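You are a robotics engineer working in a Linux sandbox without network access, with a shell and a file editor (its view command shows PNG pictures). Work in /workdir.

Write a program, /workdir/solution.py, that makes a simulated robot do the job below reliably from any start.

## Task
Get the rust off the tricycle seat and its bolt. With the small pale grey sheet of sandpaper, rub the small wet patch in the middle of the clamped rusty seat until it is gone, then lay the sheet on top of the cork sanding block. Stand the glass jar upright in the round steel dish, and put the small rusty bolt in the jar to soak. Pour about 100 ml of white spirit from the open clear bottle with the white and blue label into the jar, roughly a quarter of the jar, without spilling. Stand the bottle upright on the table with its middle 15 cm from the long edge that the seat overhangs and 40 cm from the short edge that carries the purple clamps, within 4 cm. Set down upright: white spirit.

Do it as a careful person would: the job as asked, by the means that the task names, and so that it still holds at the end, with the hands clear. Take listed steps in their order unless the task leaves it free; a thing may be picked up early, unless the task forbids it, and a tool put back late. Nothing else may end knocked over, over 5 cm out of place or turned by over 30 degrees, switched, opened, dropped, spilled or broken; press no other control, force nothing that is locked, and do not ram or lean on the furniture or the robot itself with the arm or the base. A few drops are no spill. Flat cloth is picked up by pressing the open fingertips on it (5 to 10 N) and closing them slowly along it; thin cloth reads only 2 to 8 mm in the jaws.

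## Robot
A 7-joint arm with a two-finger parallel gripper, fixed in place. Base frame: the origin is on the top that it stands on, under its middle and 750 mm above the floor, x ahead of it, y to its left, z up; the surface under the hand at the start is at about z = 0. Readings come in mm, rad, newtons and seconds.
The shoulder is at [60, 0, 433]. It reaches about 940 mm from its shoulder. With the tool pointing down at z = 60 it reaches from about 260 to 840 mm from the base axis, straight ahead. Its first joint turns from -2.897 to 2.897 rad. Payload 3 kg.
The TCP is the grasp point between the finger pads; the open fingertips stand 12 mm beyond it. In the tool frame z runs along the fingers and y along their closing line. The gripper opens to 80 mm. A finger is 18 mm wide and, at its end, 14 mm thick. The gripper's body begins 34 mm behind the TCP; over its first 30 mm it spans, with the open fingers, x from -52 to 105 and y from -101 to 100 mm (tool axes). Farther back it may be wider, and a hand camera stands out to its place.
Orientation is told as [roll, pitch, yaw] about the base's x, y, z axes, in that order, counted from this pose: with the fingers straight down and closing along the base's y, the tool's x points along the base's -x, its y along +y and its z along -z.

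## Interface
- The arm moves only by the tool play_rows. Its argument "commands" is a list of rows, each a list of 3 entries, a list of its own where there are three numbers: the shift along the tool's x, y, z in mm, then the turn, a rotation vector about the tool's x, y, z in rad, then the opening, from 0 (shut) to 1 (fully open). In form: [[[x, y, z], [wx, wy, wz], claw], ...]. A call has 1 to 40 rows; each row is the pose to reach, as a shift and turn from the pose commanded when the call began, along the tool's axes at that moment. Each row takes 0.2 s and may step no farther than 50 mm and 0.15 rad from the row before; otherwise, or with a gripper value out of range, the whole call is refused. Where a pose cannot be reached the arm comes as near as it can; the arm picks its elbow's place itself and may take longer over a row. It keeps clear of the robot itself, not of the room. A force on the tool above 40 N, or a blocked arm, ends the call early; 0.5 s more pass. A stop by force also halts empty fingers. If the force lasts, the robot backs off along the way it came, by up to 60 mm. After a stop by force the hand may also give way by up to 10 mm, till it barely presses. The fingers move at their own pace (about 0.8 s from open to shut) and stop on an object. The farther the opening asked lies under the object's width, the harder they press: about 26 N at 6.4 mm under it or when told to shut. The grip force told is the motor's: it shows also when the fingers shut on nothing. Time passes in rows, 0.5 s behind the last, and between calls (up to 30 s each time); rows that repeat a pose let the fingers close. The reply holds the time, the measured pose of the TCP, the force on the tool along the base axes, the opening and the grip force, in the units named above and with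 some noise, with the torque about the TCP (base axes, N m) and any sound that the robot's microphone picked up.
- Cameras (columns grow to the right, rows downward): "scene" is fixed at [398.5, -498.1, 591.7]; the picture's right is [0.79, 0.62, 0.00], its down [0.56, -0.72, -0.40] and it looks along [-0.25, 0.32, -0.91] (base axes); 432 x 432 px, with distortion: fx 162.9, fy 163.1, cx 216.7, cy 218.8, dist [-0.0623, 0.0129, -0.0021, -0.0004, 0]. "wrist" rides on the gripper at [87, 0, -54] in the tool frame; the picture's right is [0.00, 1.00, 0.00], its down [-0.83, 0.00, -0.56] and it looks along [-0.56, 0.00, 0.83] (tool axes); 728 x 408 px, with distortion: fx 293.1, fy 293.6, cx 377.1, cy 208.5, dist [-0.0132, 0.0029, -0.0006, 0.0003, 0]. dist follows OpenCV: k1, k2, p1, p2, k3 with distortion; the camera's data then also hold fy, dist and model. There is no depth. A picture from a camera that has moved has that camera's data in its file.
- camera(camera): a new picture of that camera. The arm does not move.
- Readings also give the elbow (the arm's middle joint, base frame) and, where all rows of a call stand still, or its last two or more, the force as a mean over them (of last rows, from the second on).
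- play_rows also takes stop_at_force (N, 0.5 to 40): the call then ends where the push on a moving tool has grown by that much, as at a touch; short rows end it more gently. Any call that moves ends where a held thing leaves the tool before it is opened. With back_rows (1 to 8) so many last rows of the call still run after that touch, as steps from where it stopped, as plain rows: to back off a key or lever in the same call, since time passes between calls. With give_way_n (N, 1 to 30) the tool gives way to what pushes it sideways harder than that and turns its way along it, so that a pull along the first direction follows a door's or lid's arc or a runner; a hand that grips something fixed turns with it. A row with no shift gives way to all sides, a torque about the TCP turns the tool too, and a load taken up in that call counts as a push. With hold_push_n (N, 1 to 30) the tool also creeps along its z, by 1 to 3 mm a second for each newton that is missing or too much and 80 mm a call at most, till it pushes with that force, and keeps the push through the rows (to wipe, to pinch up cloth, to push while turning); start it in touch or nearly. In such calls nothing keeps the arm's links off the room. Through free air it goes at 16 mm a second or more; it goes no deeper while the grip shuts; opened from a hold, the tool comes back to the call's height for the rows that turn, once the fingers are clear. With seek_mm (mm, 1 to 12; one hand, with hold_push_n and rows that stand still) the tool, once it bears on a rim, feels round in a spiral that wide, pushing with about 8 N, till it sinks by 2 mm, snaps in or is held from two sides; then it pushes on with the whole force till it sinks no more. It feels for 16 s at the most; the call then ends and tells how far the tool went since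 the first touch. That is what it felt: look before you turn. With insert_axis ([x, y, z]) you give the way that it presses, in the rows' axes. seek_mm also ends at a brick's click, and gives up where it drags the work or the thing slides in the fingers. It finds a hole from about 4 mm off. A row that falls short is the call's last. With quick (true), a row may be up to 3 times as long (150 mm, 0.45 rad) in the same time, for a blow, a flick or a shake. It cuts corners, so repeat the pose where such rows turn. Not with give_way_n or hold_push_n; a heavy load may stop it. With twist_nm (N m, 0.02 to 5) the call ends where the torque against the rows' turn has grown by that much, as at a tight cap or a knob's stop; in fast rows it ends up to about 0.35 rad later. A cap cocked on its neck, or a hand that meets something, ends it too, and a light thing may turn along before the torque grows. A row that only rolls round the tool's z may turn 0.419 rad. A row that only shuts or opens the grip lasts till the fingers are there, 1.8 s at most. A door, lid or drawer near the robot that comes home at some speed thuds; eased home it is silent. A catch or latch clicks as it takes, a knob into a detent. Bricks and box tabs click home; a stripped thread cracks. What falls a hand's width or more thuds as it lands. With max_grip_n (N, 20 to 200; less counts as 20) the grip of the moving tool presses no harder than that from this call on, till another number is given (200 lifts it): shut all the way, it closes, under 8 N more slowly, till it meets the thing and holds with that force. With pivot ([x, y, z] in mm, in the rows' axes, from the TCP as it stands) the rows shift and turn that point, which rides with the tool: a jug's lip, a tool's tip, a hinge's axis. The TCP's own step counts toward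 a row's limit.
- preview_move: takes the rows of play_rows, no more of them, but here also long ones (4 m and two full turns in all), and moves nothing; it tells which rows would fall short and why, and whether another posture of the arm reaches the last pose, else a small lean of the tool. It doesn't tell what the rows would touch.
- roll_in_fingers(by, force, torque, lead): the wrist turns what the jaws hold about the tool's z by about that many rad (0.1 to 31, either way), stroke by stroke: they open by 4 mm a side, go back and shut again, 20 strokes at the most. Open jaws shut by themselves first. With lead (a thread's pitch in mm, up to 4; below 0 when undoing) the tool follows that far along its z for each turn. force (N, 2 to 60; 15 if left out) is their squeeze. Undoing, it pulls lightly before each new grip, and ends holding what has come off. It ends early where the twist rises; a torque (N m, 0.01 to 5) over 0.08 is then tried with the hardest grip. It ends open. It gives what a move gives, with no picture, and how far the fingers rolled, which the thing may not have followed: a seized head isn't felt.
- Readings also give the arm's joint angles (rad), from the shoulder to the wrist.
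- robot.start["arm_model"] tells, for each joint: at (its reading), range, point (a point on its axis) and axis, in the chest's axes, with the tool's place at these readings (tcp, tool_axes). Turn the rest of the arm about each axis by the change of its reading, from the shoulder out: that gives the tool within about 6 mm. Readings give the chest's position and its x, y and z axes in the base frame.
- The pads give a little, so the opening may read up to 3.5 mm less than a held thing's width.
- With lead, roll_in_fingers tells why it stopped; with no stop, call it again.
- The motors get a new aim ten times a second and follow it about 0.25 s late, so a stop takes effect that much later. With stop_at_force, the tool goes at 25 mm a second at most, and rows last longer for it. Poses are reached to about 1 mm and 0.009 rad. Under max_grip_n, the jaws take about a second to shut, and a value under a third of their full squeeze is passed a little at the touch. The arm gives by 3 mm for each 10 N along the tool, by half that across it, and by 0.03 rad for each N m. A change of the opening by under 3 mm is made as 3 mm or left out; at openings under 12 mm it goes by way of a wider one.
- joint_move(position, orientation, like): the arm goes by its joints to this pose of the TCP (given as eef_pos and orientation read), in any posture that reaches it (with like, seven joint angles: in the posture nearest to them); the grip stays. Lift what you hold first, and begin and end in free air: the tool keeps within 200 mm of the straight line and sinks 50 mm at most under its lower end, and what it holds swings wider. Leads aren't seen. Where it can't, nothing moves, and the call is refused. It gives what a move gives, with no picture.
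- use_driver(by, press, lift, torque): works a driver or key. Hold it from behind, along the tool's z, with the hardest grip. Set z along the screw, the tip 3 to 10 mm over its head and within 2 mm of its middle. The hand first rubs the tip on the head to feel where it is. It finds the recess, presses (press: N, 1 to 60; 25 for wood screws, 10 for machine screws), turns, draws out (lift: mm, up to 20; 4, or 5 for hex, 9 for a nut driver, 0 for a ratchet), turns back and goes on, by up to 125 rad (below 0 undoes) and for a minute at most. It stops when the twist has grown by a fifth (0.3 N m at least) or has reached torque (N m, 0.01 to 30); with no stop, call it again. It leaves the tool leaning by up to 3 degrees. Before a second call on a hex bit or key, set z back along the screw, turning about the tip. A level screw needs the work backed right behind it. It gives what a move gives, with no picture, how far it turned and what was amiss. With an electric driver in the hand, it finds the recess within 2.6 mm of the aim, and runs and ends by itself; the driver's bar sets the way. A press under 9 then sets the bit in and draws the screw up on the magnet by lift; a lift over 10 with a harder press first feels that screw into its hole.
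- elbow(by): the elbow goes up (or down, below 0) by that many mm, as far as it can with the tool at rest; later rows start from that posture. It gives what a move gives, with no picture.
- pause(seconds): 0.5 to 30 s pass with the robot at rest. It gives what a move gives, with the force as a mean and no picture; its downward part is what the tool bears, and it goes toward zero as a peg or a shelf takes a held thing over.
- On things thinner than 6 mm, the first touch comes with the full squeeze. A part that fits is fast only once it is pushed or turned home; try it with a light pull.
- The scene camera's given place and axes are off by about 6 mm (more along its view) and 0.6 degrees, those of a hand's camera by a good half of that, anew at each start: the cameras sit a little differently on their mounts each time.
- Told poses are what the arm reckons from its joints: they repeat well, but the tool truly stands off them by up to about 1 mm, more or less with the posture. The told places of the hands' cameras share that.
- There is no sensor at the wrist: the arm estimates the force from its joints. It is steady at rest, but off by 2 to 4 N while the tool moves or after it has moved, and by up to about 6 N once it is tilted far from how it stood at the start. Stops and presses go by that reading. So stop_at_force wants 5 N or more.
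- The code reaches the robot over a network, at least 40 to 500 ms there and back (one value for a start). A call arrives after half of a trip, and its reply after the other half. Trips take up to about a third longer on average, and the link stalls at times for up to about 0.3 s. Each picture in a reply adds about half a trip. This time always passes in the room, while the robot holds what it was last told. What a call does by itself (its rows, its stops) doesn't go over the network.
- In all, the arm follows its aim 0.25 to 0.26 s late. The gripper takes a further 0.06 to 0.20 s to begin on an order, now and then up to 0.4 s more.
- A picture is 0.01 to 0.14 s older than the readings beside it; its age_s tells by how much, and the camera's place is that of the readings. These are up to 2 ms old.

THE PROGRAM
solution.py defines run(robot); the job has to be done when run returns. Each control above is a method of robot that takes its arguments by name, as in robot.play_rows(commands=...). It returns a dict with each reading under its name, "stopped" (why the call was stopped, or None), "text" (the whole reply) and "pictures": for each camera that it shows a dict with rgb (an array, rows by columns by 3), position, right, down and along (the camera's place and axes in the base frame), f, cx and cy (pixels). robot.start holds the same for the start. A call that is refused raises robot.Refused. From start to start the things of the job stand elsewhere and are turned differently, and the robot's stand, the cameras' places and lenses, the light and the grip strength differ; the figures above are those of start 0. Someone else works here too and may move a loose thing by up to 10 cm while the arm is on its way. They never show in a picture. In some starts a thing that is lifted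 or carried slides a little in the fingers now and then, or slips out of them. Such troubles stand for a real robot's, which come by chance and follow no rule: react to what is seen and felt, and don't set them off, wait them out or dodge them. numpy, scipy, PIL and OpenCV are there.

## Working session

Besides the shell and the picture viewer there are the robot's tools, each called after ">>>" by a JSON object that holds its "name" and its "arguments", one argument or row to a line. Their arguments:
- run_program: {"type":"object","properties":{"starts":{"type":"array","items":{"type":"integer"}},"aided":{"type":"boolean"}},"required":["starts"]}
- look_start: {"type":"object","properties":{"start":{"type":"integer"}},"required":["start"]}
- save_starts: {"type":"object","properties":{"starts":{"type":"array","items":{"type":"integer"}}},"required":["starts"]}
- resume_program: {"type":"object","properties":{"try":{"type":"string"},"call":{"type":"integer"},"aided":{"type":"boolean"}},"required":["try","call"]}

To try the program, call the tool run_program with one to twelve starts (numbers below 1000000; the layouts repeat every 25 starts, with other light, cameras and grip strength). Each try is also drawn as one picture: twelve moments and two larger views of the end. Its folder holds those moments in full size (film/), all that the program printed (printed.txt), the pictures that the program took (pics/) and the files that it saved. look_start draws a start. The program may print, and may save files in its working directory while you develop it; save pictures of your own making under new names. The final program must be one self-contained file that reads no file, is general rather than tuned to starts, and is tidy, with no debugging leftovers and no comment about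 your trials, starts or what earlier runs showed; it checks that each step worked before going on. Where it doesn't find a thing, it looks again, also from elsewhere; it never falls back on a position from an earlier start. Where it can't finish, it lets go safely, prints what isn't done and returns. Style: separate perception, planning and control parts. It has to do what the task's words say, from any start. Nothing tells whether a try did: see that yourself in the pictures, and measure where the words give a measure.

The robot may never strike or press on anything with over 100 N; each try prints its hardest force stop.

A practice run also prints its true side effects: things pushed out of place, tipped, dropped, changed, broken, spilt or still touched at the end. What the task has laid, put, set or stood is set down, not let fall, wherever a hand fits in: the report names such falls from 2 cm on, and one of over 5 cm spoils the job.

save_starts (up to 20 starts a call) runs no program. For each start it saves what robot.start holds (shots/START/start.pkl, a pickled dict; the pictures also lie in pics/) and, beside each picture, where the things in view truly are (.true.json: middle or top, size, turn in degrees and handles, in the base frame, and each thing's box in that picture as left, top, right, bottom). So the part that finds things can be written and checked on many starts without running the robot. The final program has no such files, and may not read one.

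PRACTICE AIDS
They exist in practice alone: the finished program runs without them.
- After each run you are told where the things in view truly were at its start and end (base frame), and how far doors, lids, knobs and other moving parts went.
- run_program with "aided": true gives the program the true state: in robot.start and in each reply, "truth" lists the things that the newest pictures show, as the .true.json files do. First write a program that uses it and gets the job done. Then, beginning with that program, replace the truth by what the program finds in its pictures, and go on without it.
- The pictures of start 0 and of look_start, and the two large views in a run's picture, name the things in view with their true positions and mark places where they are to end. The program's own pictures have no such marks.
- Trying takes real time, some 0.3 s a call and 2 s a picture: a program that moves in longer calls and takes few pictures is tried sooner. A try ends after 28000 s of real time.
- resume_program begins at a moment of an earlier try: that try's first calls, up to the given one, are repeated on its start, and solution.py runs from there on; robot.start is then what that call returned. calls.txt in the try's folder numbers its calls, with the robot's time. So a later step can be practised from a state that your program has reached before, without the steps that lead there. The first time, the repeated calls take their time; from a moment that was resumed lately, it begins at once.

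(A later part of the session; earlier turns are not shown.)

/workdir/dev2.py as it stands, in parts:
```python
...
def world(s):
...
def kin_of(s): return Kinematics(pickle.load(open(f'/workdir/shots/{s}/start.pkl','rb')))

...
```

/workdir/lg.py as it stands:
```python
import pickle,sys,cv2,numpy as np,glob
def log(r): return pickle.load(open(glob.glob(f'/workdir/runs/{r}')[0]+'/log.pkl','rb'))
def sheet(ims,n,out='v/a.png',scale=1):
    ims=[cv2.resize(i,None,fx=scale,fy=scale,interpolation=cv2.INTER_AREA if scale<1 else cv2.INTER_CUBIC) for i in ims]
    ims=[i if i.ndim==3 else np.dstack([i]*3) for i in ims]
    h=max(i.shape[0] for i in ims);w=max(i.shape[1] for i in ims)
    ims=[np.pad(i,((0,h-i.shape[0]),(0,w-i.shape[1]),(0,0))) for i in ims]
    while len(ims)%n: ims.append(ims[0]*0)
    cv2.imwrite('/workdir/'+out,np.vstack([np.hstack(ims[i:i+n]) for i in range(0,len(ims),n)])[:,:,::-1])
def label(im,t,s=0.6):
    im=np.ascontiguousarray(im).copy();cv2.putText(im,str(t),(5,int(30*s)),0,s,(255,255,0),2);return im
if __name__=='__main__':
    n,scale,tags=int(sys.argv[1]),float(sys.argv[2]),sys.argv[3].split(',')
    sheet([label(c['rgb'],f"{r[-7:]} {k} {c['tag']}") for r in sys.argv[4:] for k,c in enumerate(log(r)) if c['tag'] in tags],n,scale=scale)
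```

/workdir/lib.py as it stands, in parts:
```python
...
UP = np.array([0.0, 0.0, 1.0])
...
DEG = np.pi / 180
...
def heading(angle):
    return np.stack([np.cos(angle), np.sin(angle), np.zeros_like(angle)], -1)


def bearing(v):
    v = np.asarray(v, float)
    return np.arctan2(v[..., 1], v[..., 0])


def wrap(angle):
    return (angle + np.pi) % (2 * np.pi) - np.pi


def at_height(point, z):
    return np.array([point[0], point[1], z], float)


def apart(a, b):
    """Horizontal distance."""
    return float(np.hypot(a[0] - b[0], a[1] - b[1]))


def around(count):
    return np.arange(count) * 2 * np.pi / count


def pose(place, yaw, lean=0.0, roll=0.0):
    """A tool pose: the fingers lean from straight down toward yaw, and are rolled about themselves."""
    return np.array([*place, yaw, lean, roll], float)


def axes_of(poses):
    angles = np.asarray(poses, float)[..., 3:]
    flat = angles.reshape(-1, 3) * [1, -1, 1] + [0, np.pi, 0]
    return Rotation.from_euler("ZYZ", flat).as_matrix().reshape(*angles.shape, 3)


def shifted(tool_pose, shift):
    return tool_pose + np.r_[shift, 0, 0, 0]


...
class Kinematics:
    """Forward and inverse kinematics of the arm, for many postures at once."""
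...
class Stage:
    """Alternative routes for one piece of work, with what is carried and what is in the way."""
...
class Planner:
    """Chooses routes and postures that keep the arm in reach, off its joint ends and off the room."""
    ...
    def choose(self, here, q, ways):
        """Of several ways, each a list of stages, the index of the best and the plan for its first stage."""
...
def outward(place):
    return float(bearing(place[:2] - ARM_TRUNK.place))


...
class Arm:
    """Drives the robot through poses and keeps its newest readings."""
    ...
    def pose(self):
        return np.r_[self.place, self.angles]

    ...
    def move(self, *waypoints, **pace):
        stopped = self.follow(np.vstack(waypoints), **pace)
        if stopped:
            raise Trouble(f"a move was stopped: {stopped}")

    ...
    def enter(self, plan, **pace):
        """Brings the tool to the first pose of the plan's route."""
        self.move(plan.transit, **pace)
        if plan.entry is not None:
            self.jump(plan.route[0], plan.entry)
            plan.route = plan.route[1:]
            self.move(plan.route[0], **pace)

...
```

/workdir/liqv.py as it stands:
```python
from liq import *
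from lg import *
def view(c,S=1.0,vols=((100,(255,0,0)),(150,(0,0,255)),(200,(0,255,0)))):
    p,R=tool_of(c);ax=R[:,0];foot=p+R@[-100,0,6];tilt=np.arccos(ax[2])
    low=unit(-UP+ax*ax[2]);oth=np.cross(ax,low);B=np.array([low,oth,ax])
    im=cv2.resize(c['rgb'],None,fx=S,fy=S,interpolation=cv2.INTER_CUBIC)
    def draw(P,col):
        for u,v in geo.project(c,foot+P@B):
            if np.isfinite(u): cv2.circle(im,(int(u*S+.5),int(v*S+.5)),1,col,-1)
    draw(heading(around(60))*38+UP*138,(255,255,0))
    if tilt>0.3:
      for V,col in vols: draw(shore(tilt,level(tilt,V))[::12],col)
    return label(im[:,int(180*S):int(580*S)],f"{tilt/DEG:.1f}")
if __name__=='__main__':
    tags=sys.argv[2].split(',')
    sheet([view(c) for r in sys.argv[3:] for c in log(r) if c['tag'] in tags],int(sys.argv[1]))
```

View /workdir/v/a.png

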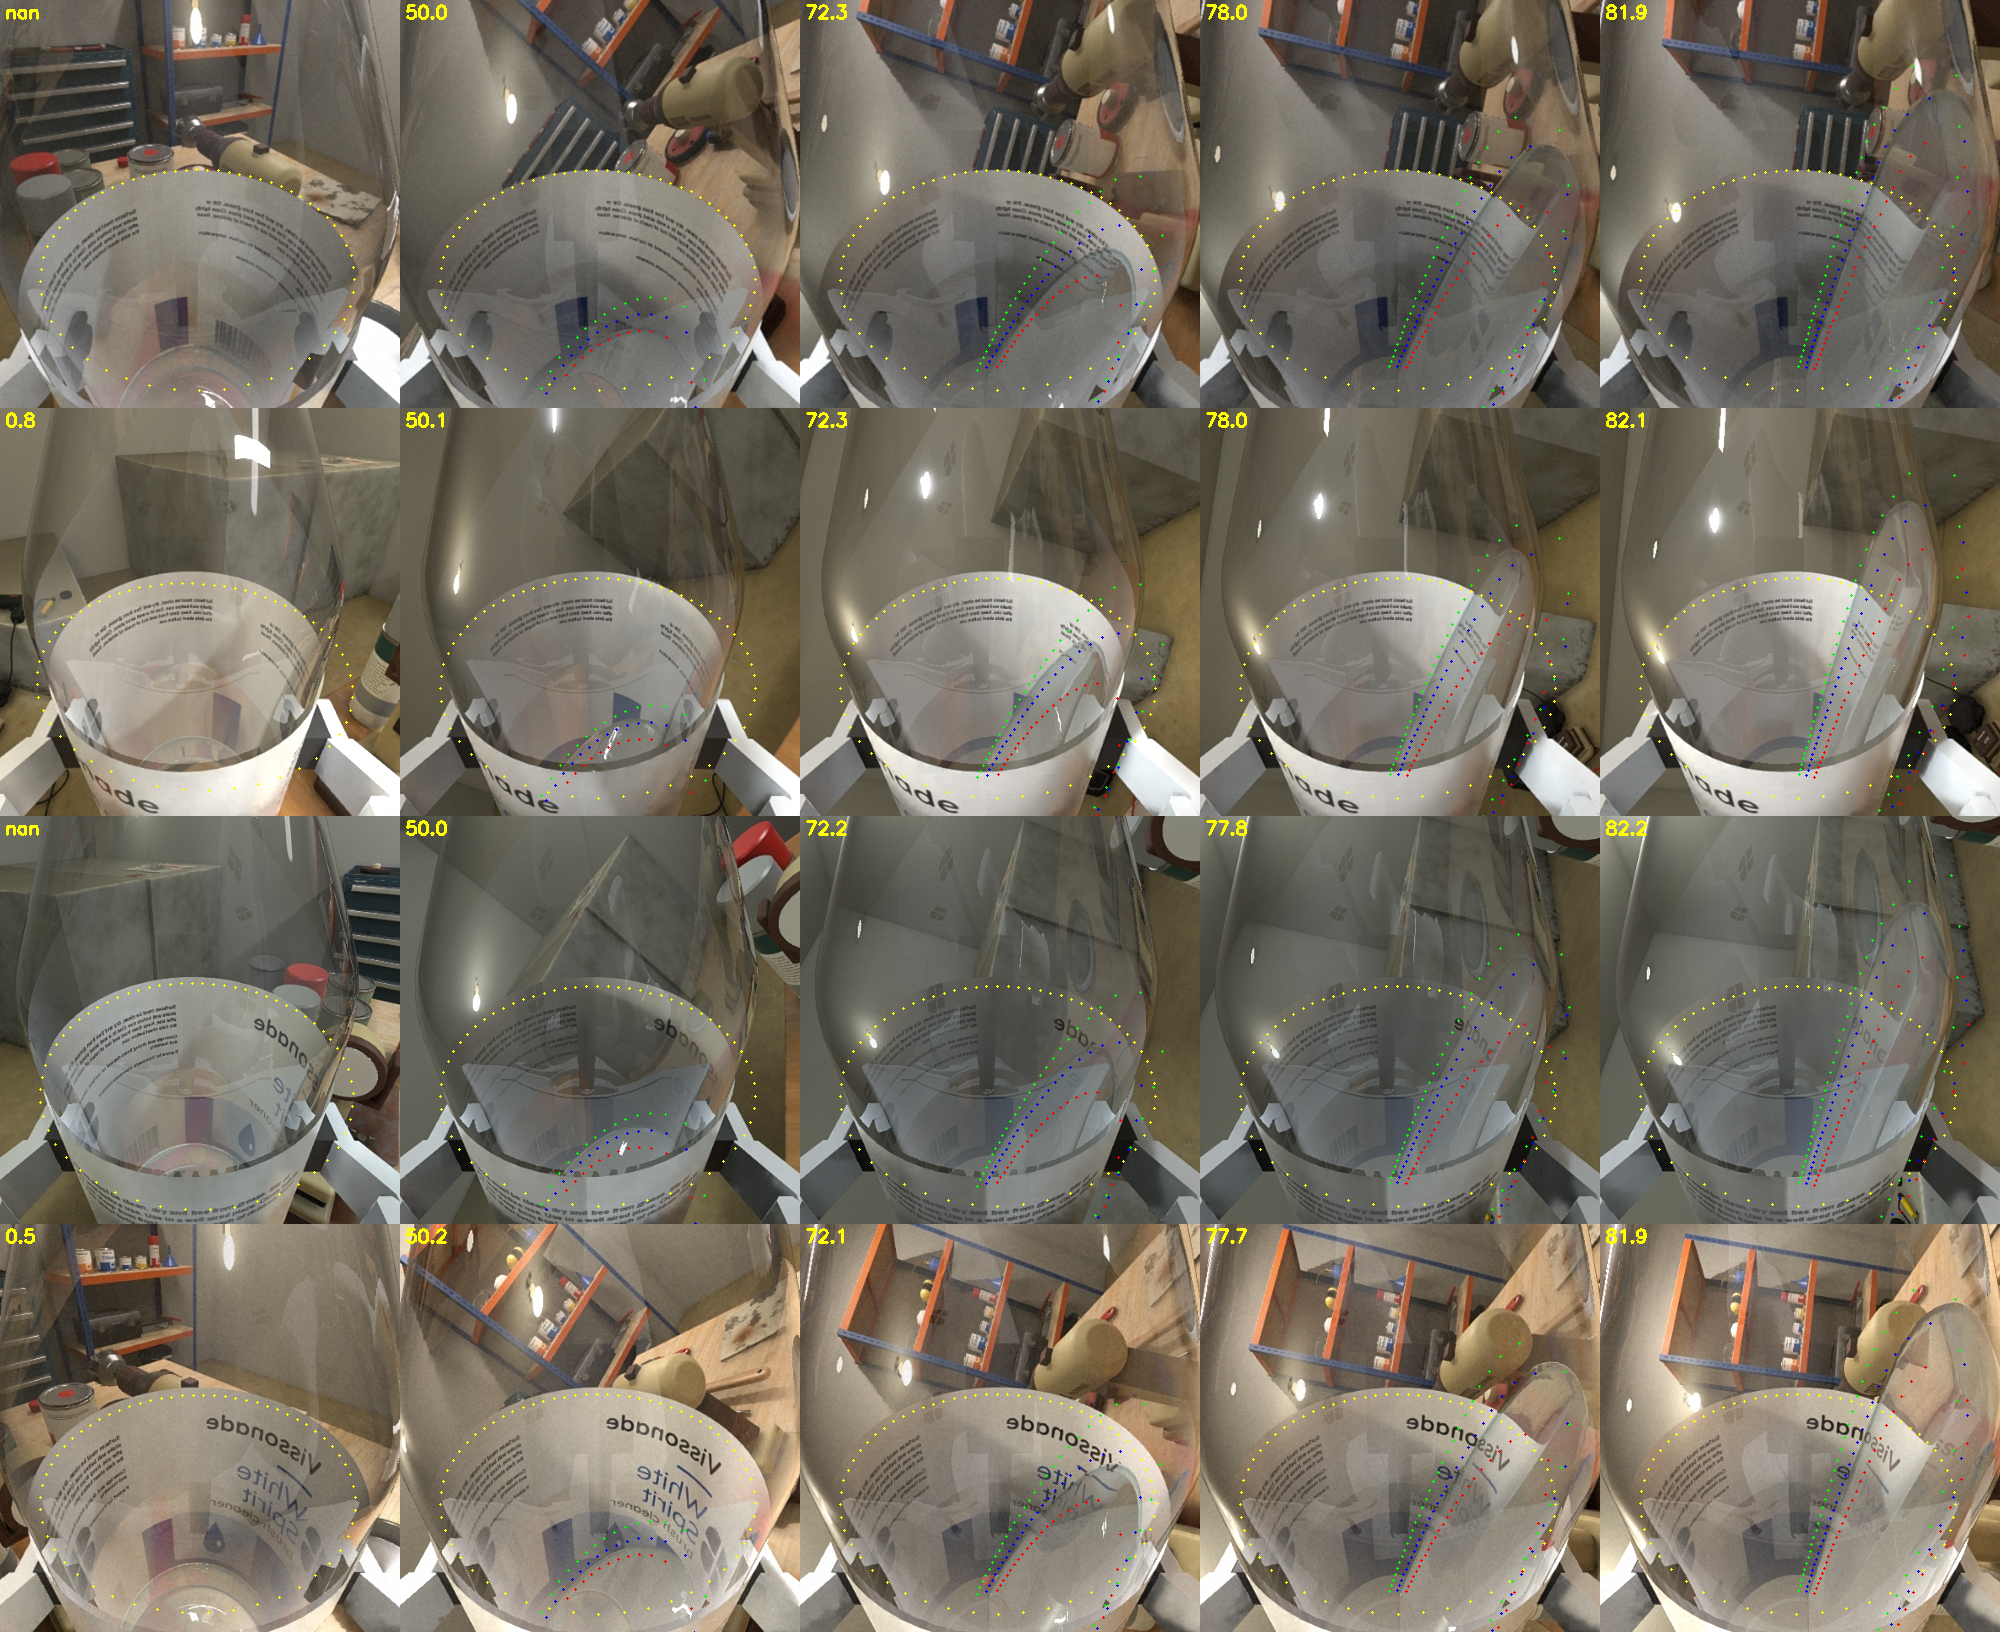

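```bash
cd /workdir && python - <<'E'
from lg import *
for c in log('029_start3'):
    print(c['tag'],c['tcp'],[t['centre'] for t in c['truth'] if t['name']=='glass jar'])
E
cat runs/029_start3/calls.txt | head -30 | tr '\n' ';'
```

```text
pan [210.  313.6 397.6] [[81.0, 308.0, 50.0]]
pan [210.5 314.  397.4] [[81.0, 308.0, 50.0]]
pan [210.3 314.4 397.1] [[81.0, 308.0, 50.0]]
pan [210.4 314.2 397.1] [[81.0, 308.0, 50.0]]
sta [406.7  52.7 400. ] [[81.0, 308.0, 50.0]]
sta [475.3 241.4 400.5] [[81.0, 308.0, 50.0]]
sta [267.8 433.6 399.1] [[81.0, 308.0, 50.0]]
sta [ 84.9 349.2 400.3] [[81.0, 308.0, 50.0]]
bhigh [468.8 279.1 219.7] [[81.0, 308.0, 50.0]]
bback [467.6 278.2 100.2] [[81.0, 308.0, 50.0]]
bopen [536.2 260.6  99.5] [[81.0, 308.0, 50.0]]
bshut [536.3 260.7  99.4] [[81.0, 308.0, 50.0]]
tilt0 [536.8 260.4 300.9] [[81.0, 308.0, 50.0]]
tilt50 [535.7 260.5 299.4] [[81.0, 308.0, 50.0]]
tilt65 [536.2 260.7 300.3] [[81.0, 308.0, 50.0]]
tilt72 [536.  261.1 299.9] [[81.0, 308.0, 50.0]]
tilt78 [536.3 260.1 299.9] [[81.0, 308.0, 50.0]]
tilt82 [536.3 260.2 299.8] [[81.0, 308.0, 50.0]]
bdone [386.2 267.  100.2] [[69.0, 309.0, 50.0]]
1 2.1 s play_rows;2 2.6 s camera;3 5.4 s play_rows;4 5.9 s camera;5 8.5 s play_rows;6 9.1 s camera;7 10.6 s play_rows;8 11.1 s camera;9 12.8 s play_rows;10 19.9 s joint_move;11 21.3 s play_rows;12 21.9 s camera;13 25.1 s play_rows;14 25.6 s camera;15 27.3 s play_rows;16 30.6 s joint_move;17 32.2 s play_rows;18 32.7 s camera;19 34.5 s play_rows;20 37.2 s joint_move;21 38.5 s play_rows;22 39.0 s camera;23 46.1 s play_rows;24 51.9 s play_rows;25 52.3 s camera;26 54.5 s play_rows;27 55.0 s camera;28 57.4 s play_rows;29 57.9 s camera;30 60.0 s play_rows;
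```

View /workdir/runs/029_start3/film.png

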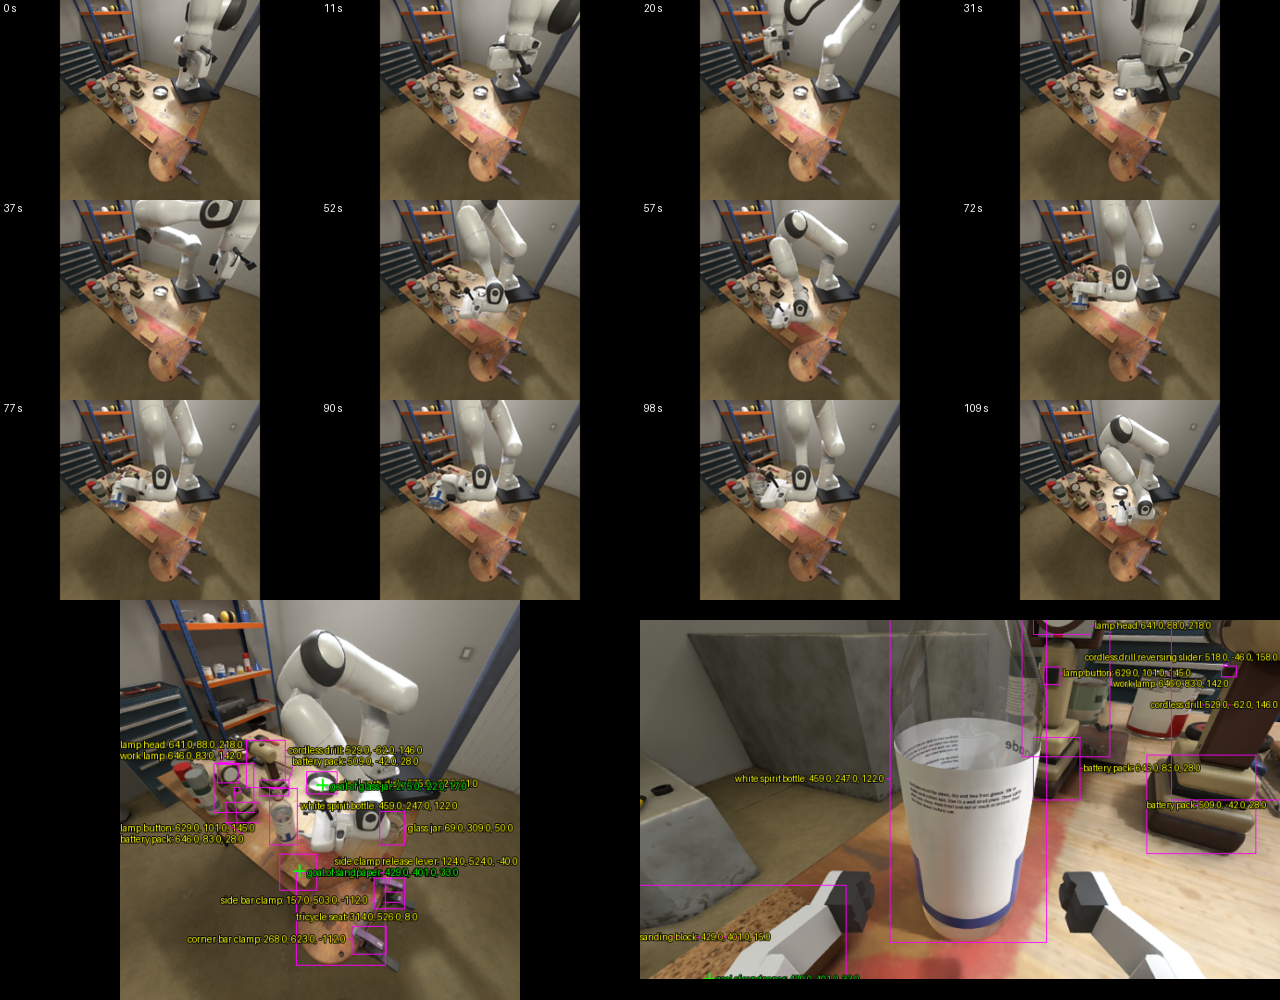

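```bash
cd /workdir
cat > dev3.py <<'E'
from dev2 import *
import json,warnings
warnings.filterwarnings('ignore')
def start_no(): return int(os.getcwd().split('start')[-1])
def look_pose(target,yaw,dist,el):
    p=pose(np.zeros(3),yaw,np.pi/2-el-34.2*DEG)
    eye=target-dist*(heading(yaw)*np.cos(el)-UP*np.sin(el))
    return shifted(p,eye-axes_of(p)@np.array([87,0,-54.]))
class Rig:
    def __init__(s,robot):
        s.robot=robot;s.S=start_no();s.a=Arm(robot);s.W,s.yaw,s.things,s.fixed=world(s.S)
        s.kin=kin_of(s.S%25) if 'arm_model' not in robot.start else Kinematics(robot.start);s.P=Planner(s.kin);s.log=[];s.seen={}
    def others(s,*n): return [v for k,v in s.things.items() if k not in n]+s.fixed
    def go(s,ways):
        w,p=s.P.choose(s.a.pose,s.a.joints,ways);s.a.enter(p);return w,p
    def pic(s,tag):
        r=s.robot.camera(camera='wrist');c=dict(r['pictures']['wrist']);c['tag']=tag;c['tcp']=s.a.place;c['axes']=s.a.axes;c['truth']=r.get('truth');c['width']=s.a.width
        for t in c['truth'] or []: s.seen[t['name']]=t
        s.log.append(c);pickle.dump(s.log,open('log.pkl','wb'));return c
    def panorama(s):
        a=s.a;b=outward(a.place);b=a.angles[0]+wrap(b-a.angles[0])
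        for g in np.array([180,90,0,-90])*DEG:
            a.move(pose(at_height(a.place,420),b+g),turn=0.3);s.pic('pan')
    def stations(s,C):
        hub=s.kin.shoulder;b=bearing(C-hub)
        for ang in b+np.array([-60,60,180])*DEG:
            p=C-heading(ang)*200;r=apart(p,hub);p=at_height(hub,0)+heading(bearing(p-hub))*np.clip(r,350,680)
            y=bearing(C-p);first=pose(at_height(p,400),y);side=axes_of(first)[:,1]*30
            _,p=s.go([[Stage(np.array([[shifted(first,-side),shifted(first,side)]]),s.others(),heights=(0,))]]);s.pic('sta')
            s.a.move(p.route[-1]);s.pic('stb')
    def look(s,tag,target,dist,els):
        try:
            s.go([[Stage(np.array([[look_pose(target,y,dist,el*DEG)] for y in around(12)]),s.others())] for el in els]);s.pic(tag)
        except Trouble as e: print(tag,e)
E
cat > solution.py <<'E'
import sys;sys.path.insert(0,'/workdir')
from dev3 import *
def run(robot):
    g=Rig(robot);a=g.a
    g.panorama()
    g.stations(g.W(-440,0,0))
    g.look('seat',g.W(-617,236,16),220,(56,40,30))
    g.look('seatlow',g.W(-617,236,16),160,(22,28))
    g.look('sheet',g.W(-440,0,0),190,(56,40))
    for n,k,z,d in (('sanding block','block',30,200),('glass jar','jar',70,210),('steel parts dish','dish',20,260),('rusty bolt','bolt',15,180),('white spirit bottle','bottle',130,260)):
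        if n in g.seen: g.look(k,at_height(g.seen[n]['centre'],z),d,(56,40,25))
        else: print('unseen',n)
E
```

```text
(no output)
```

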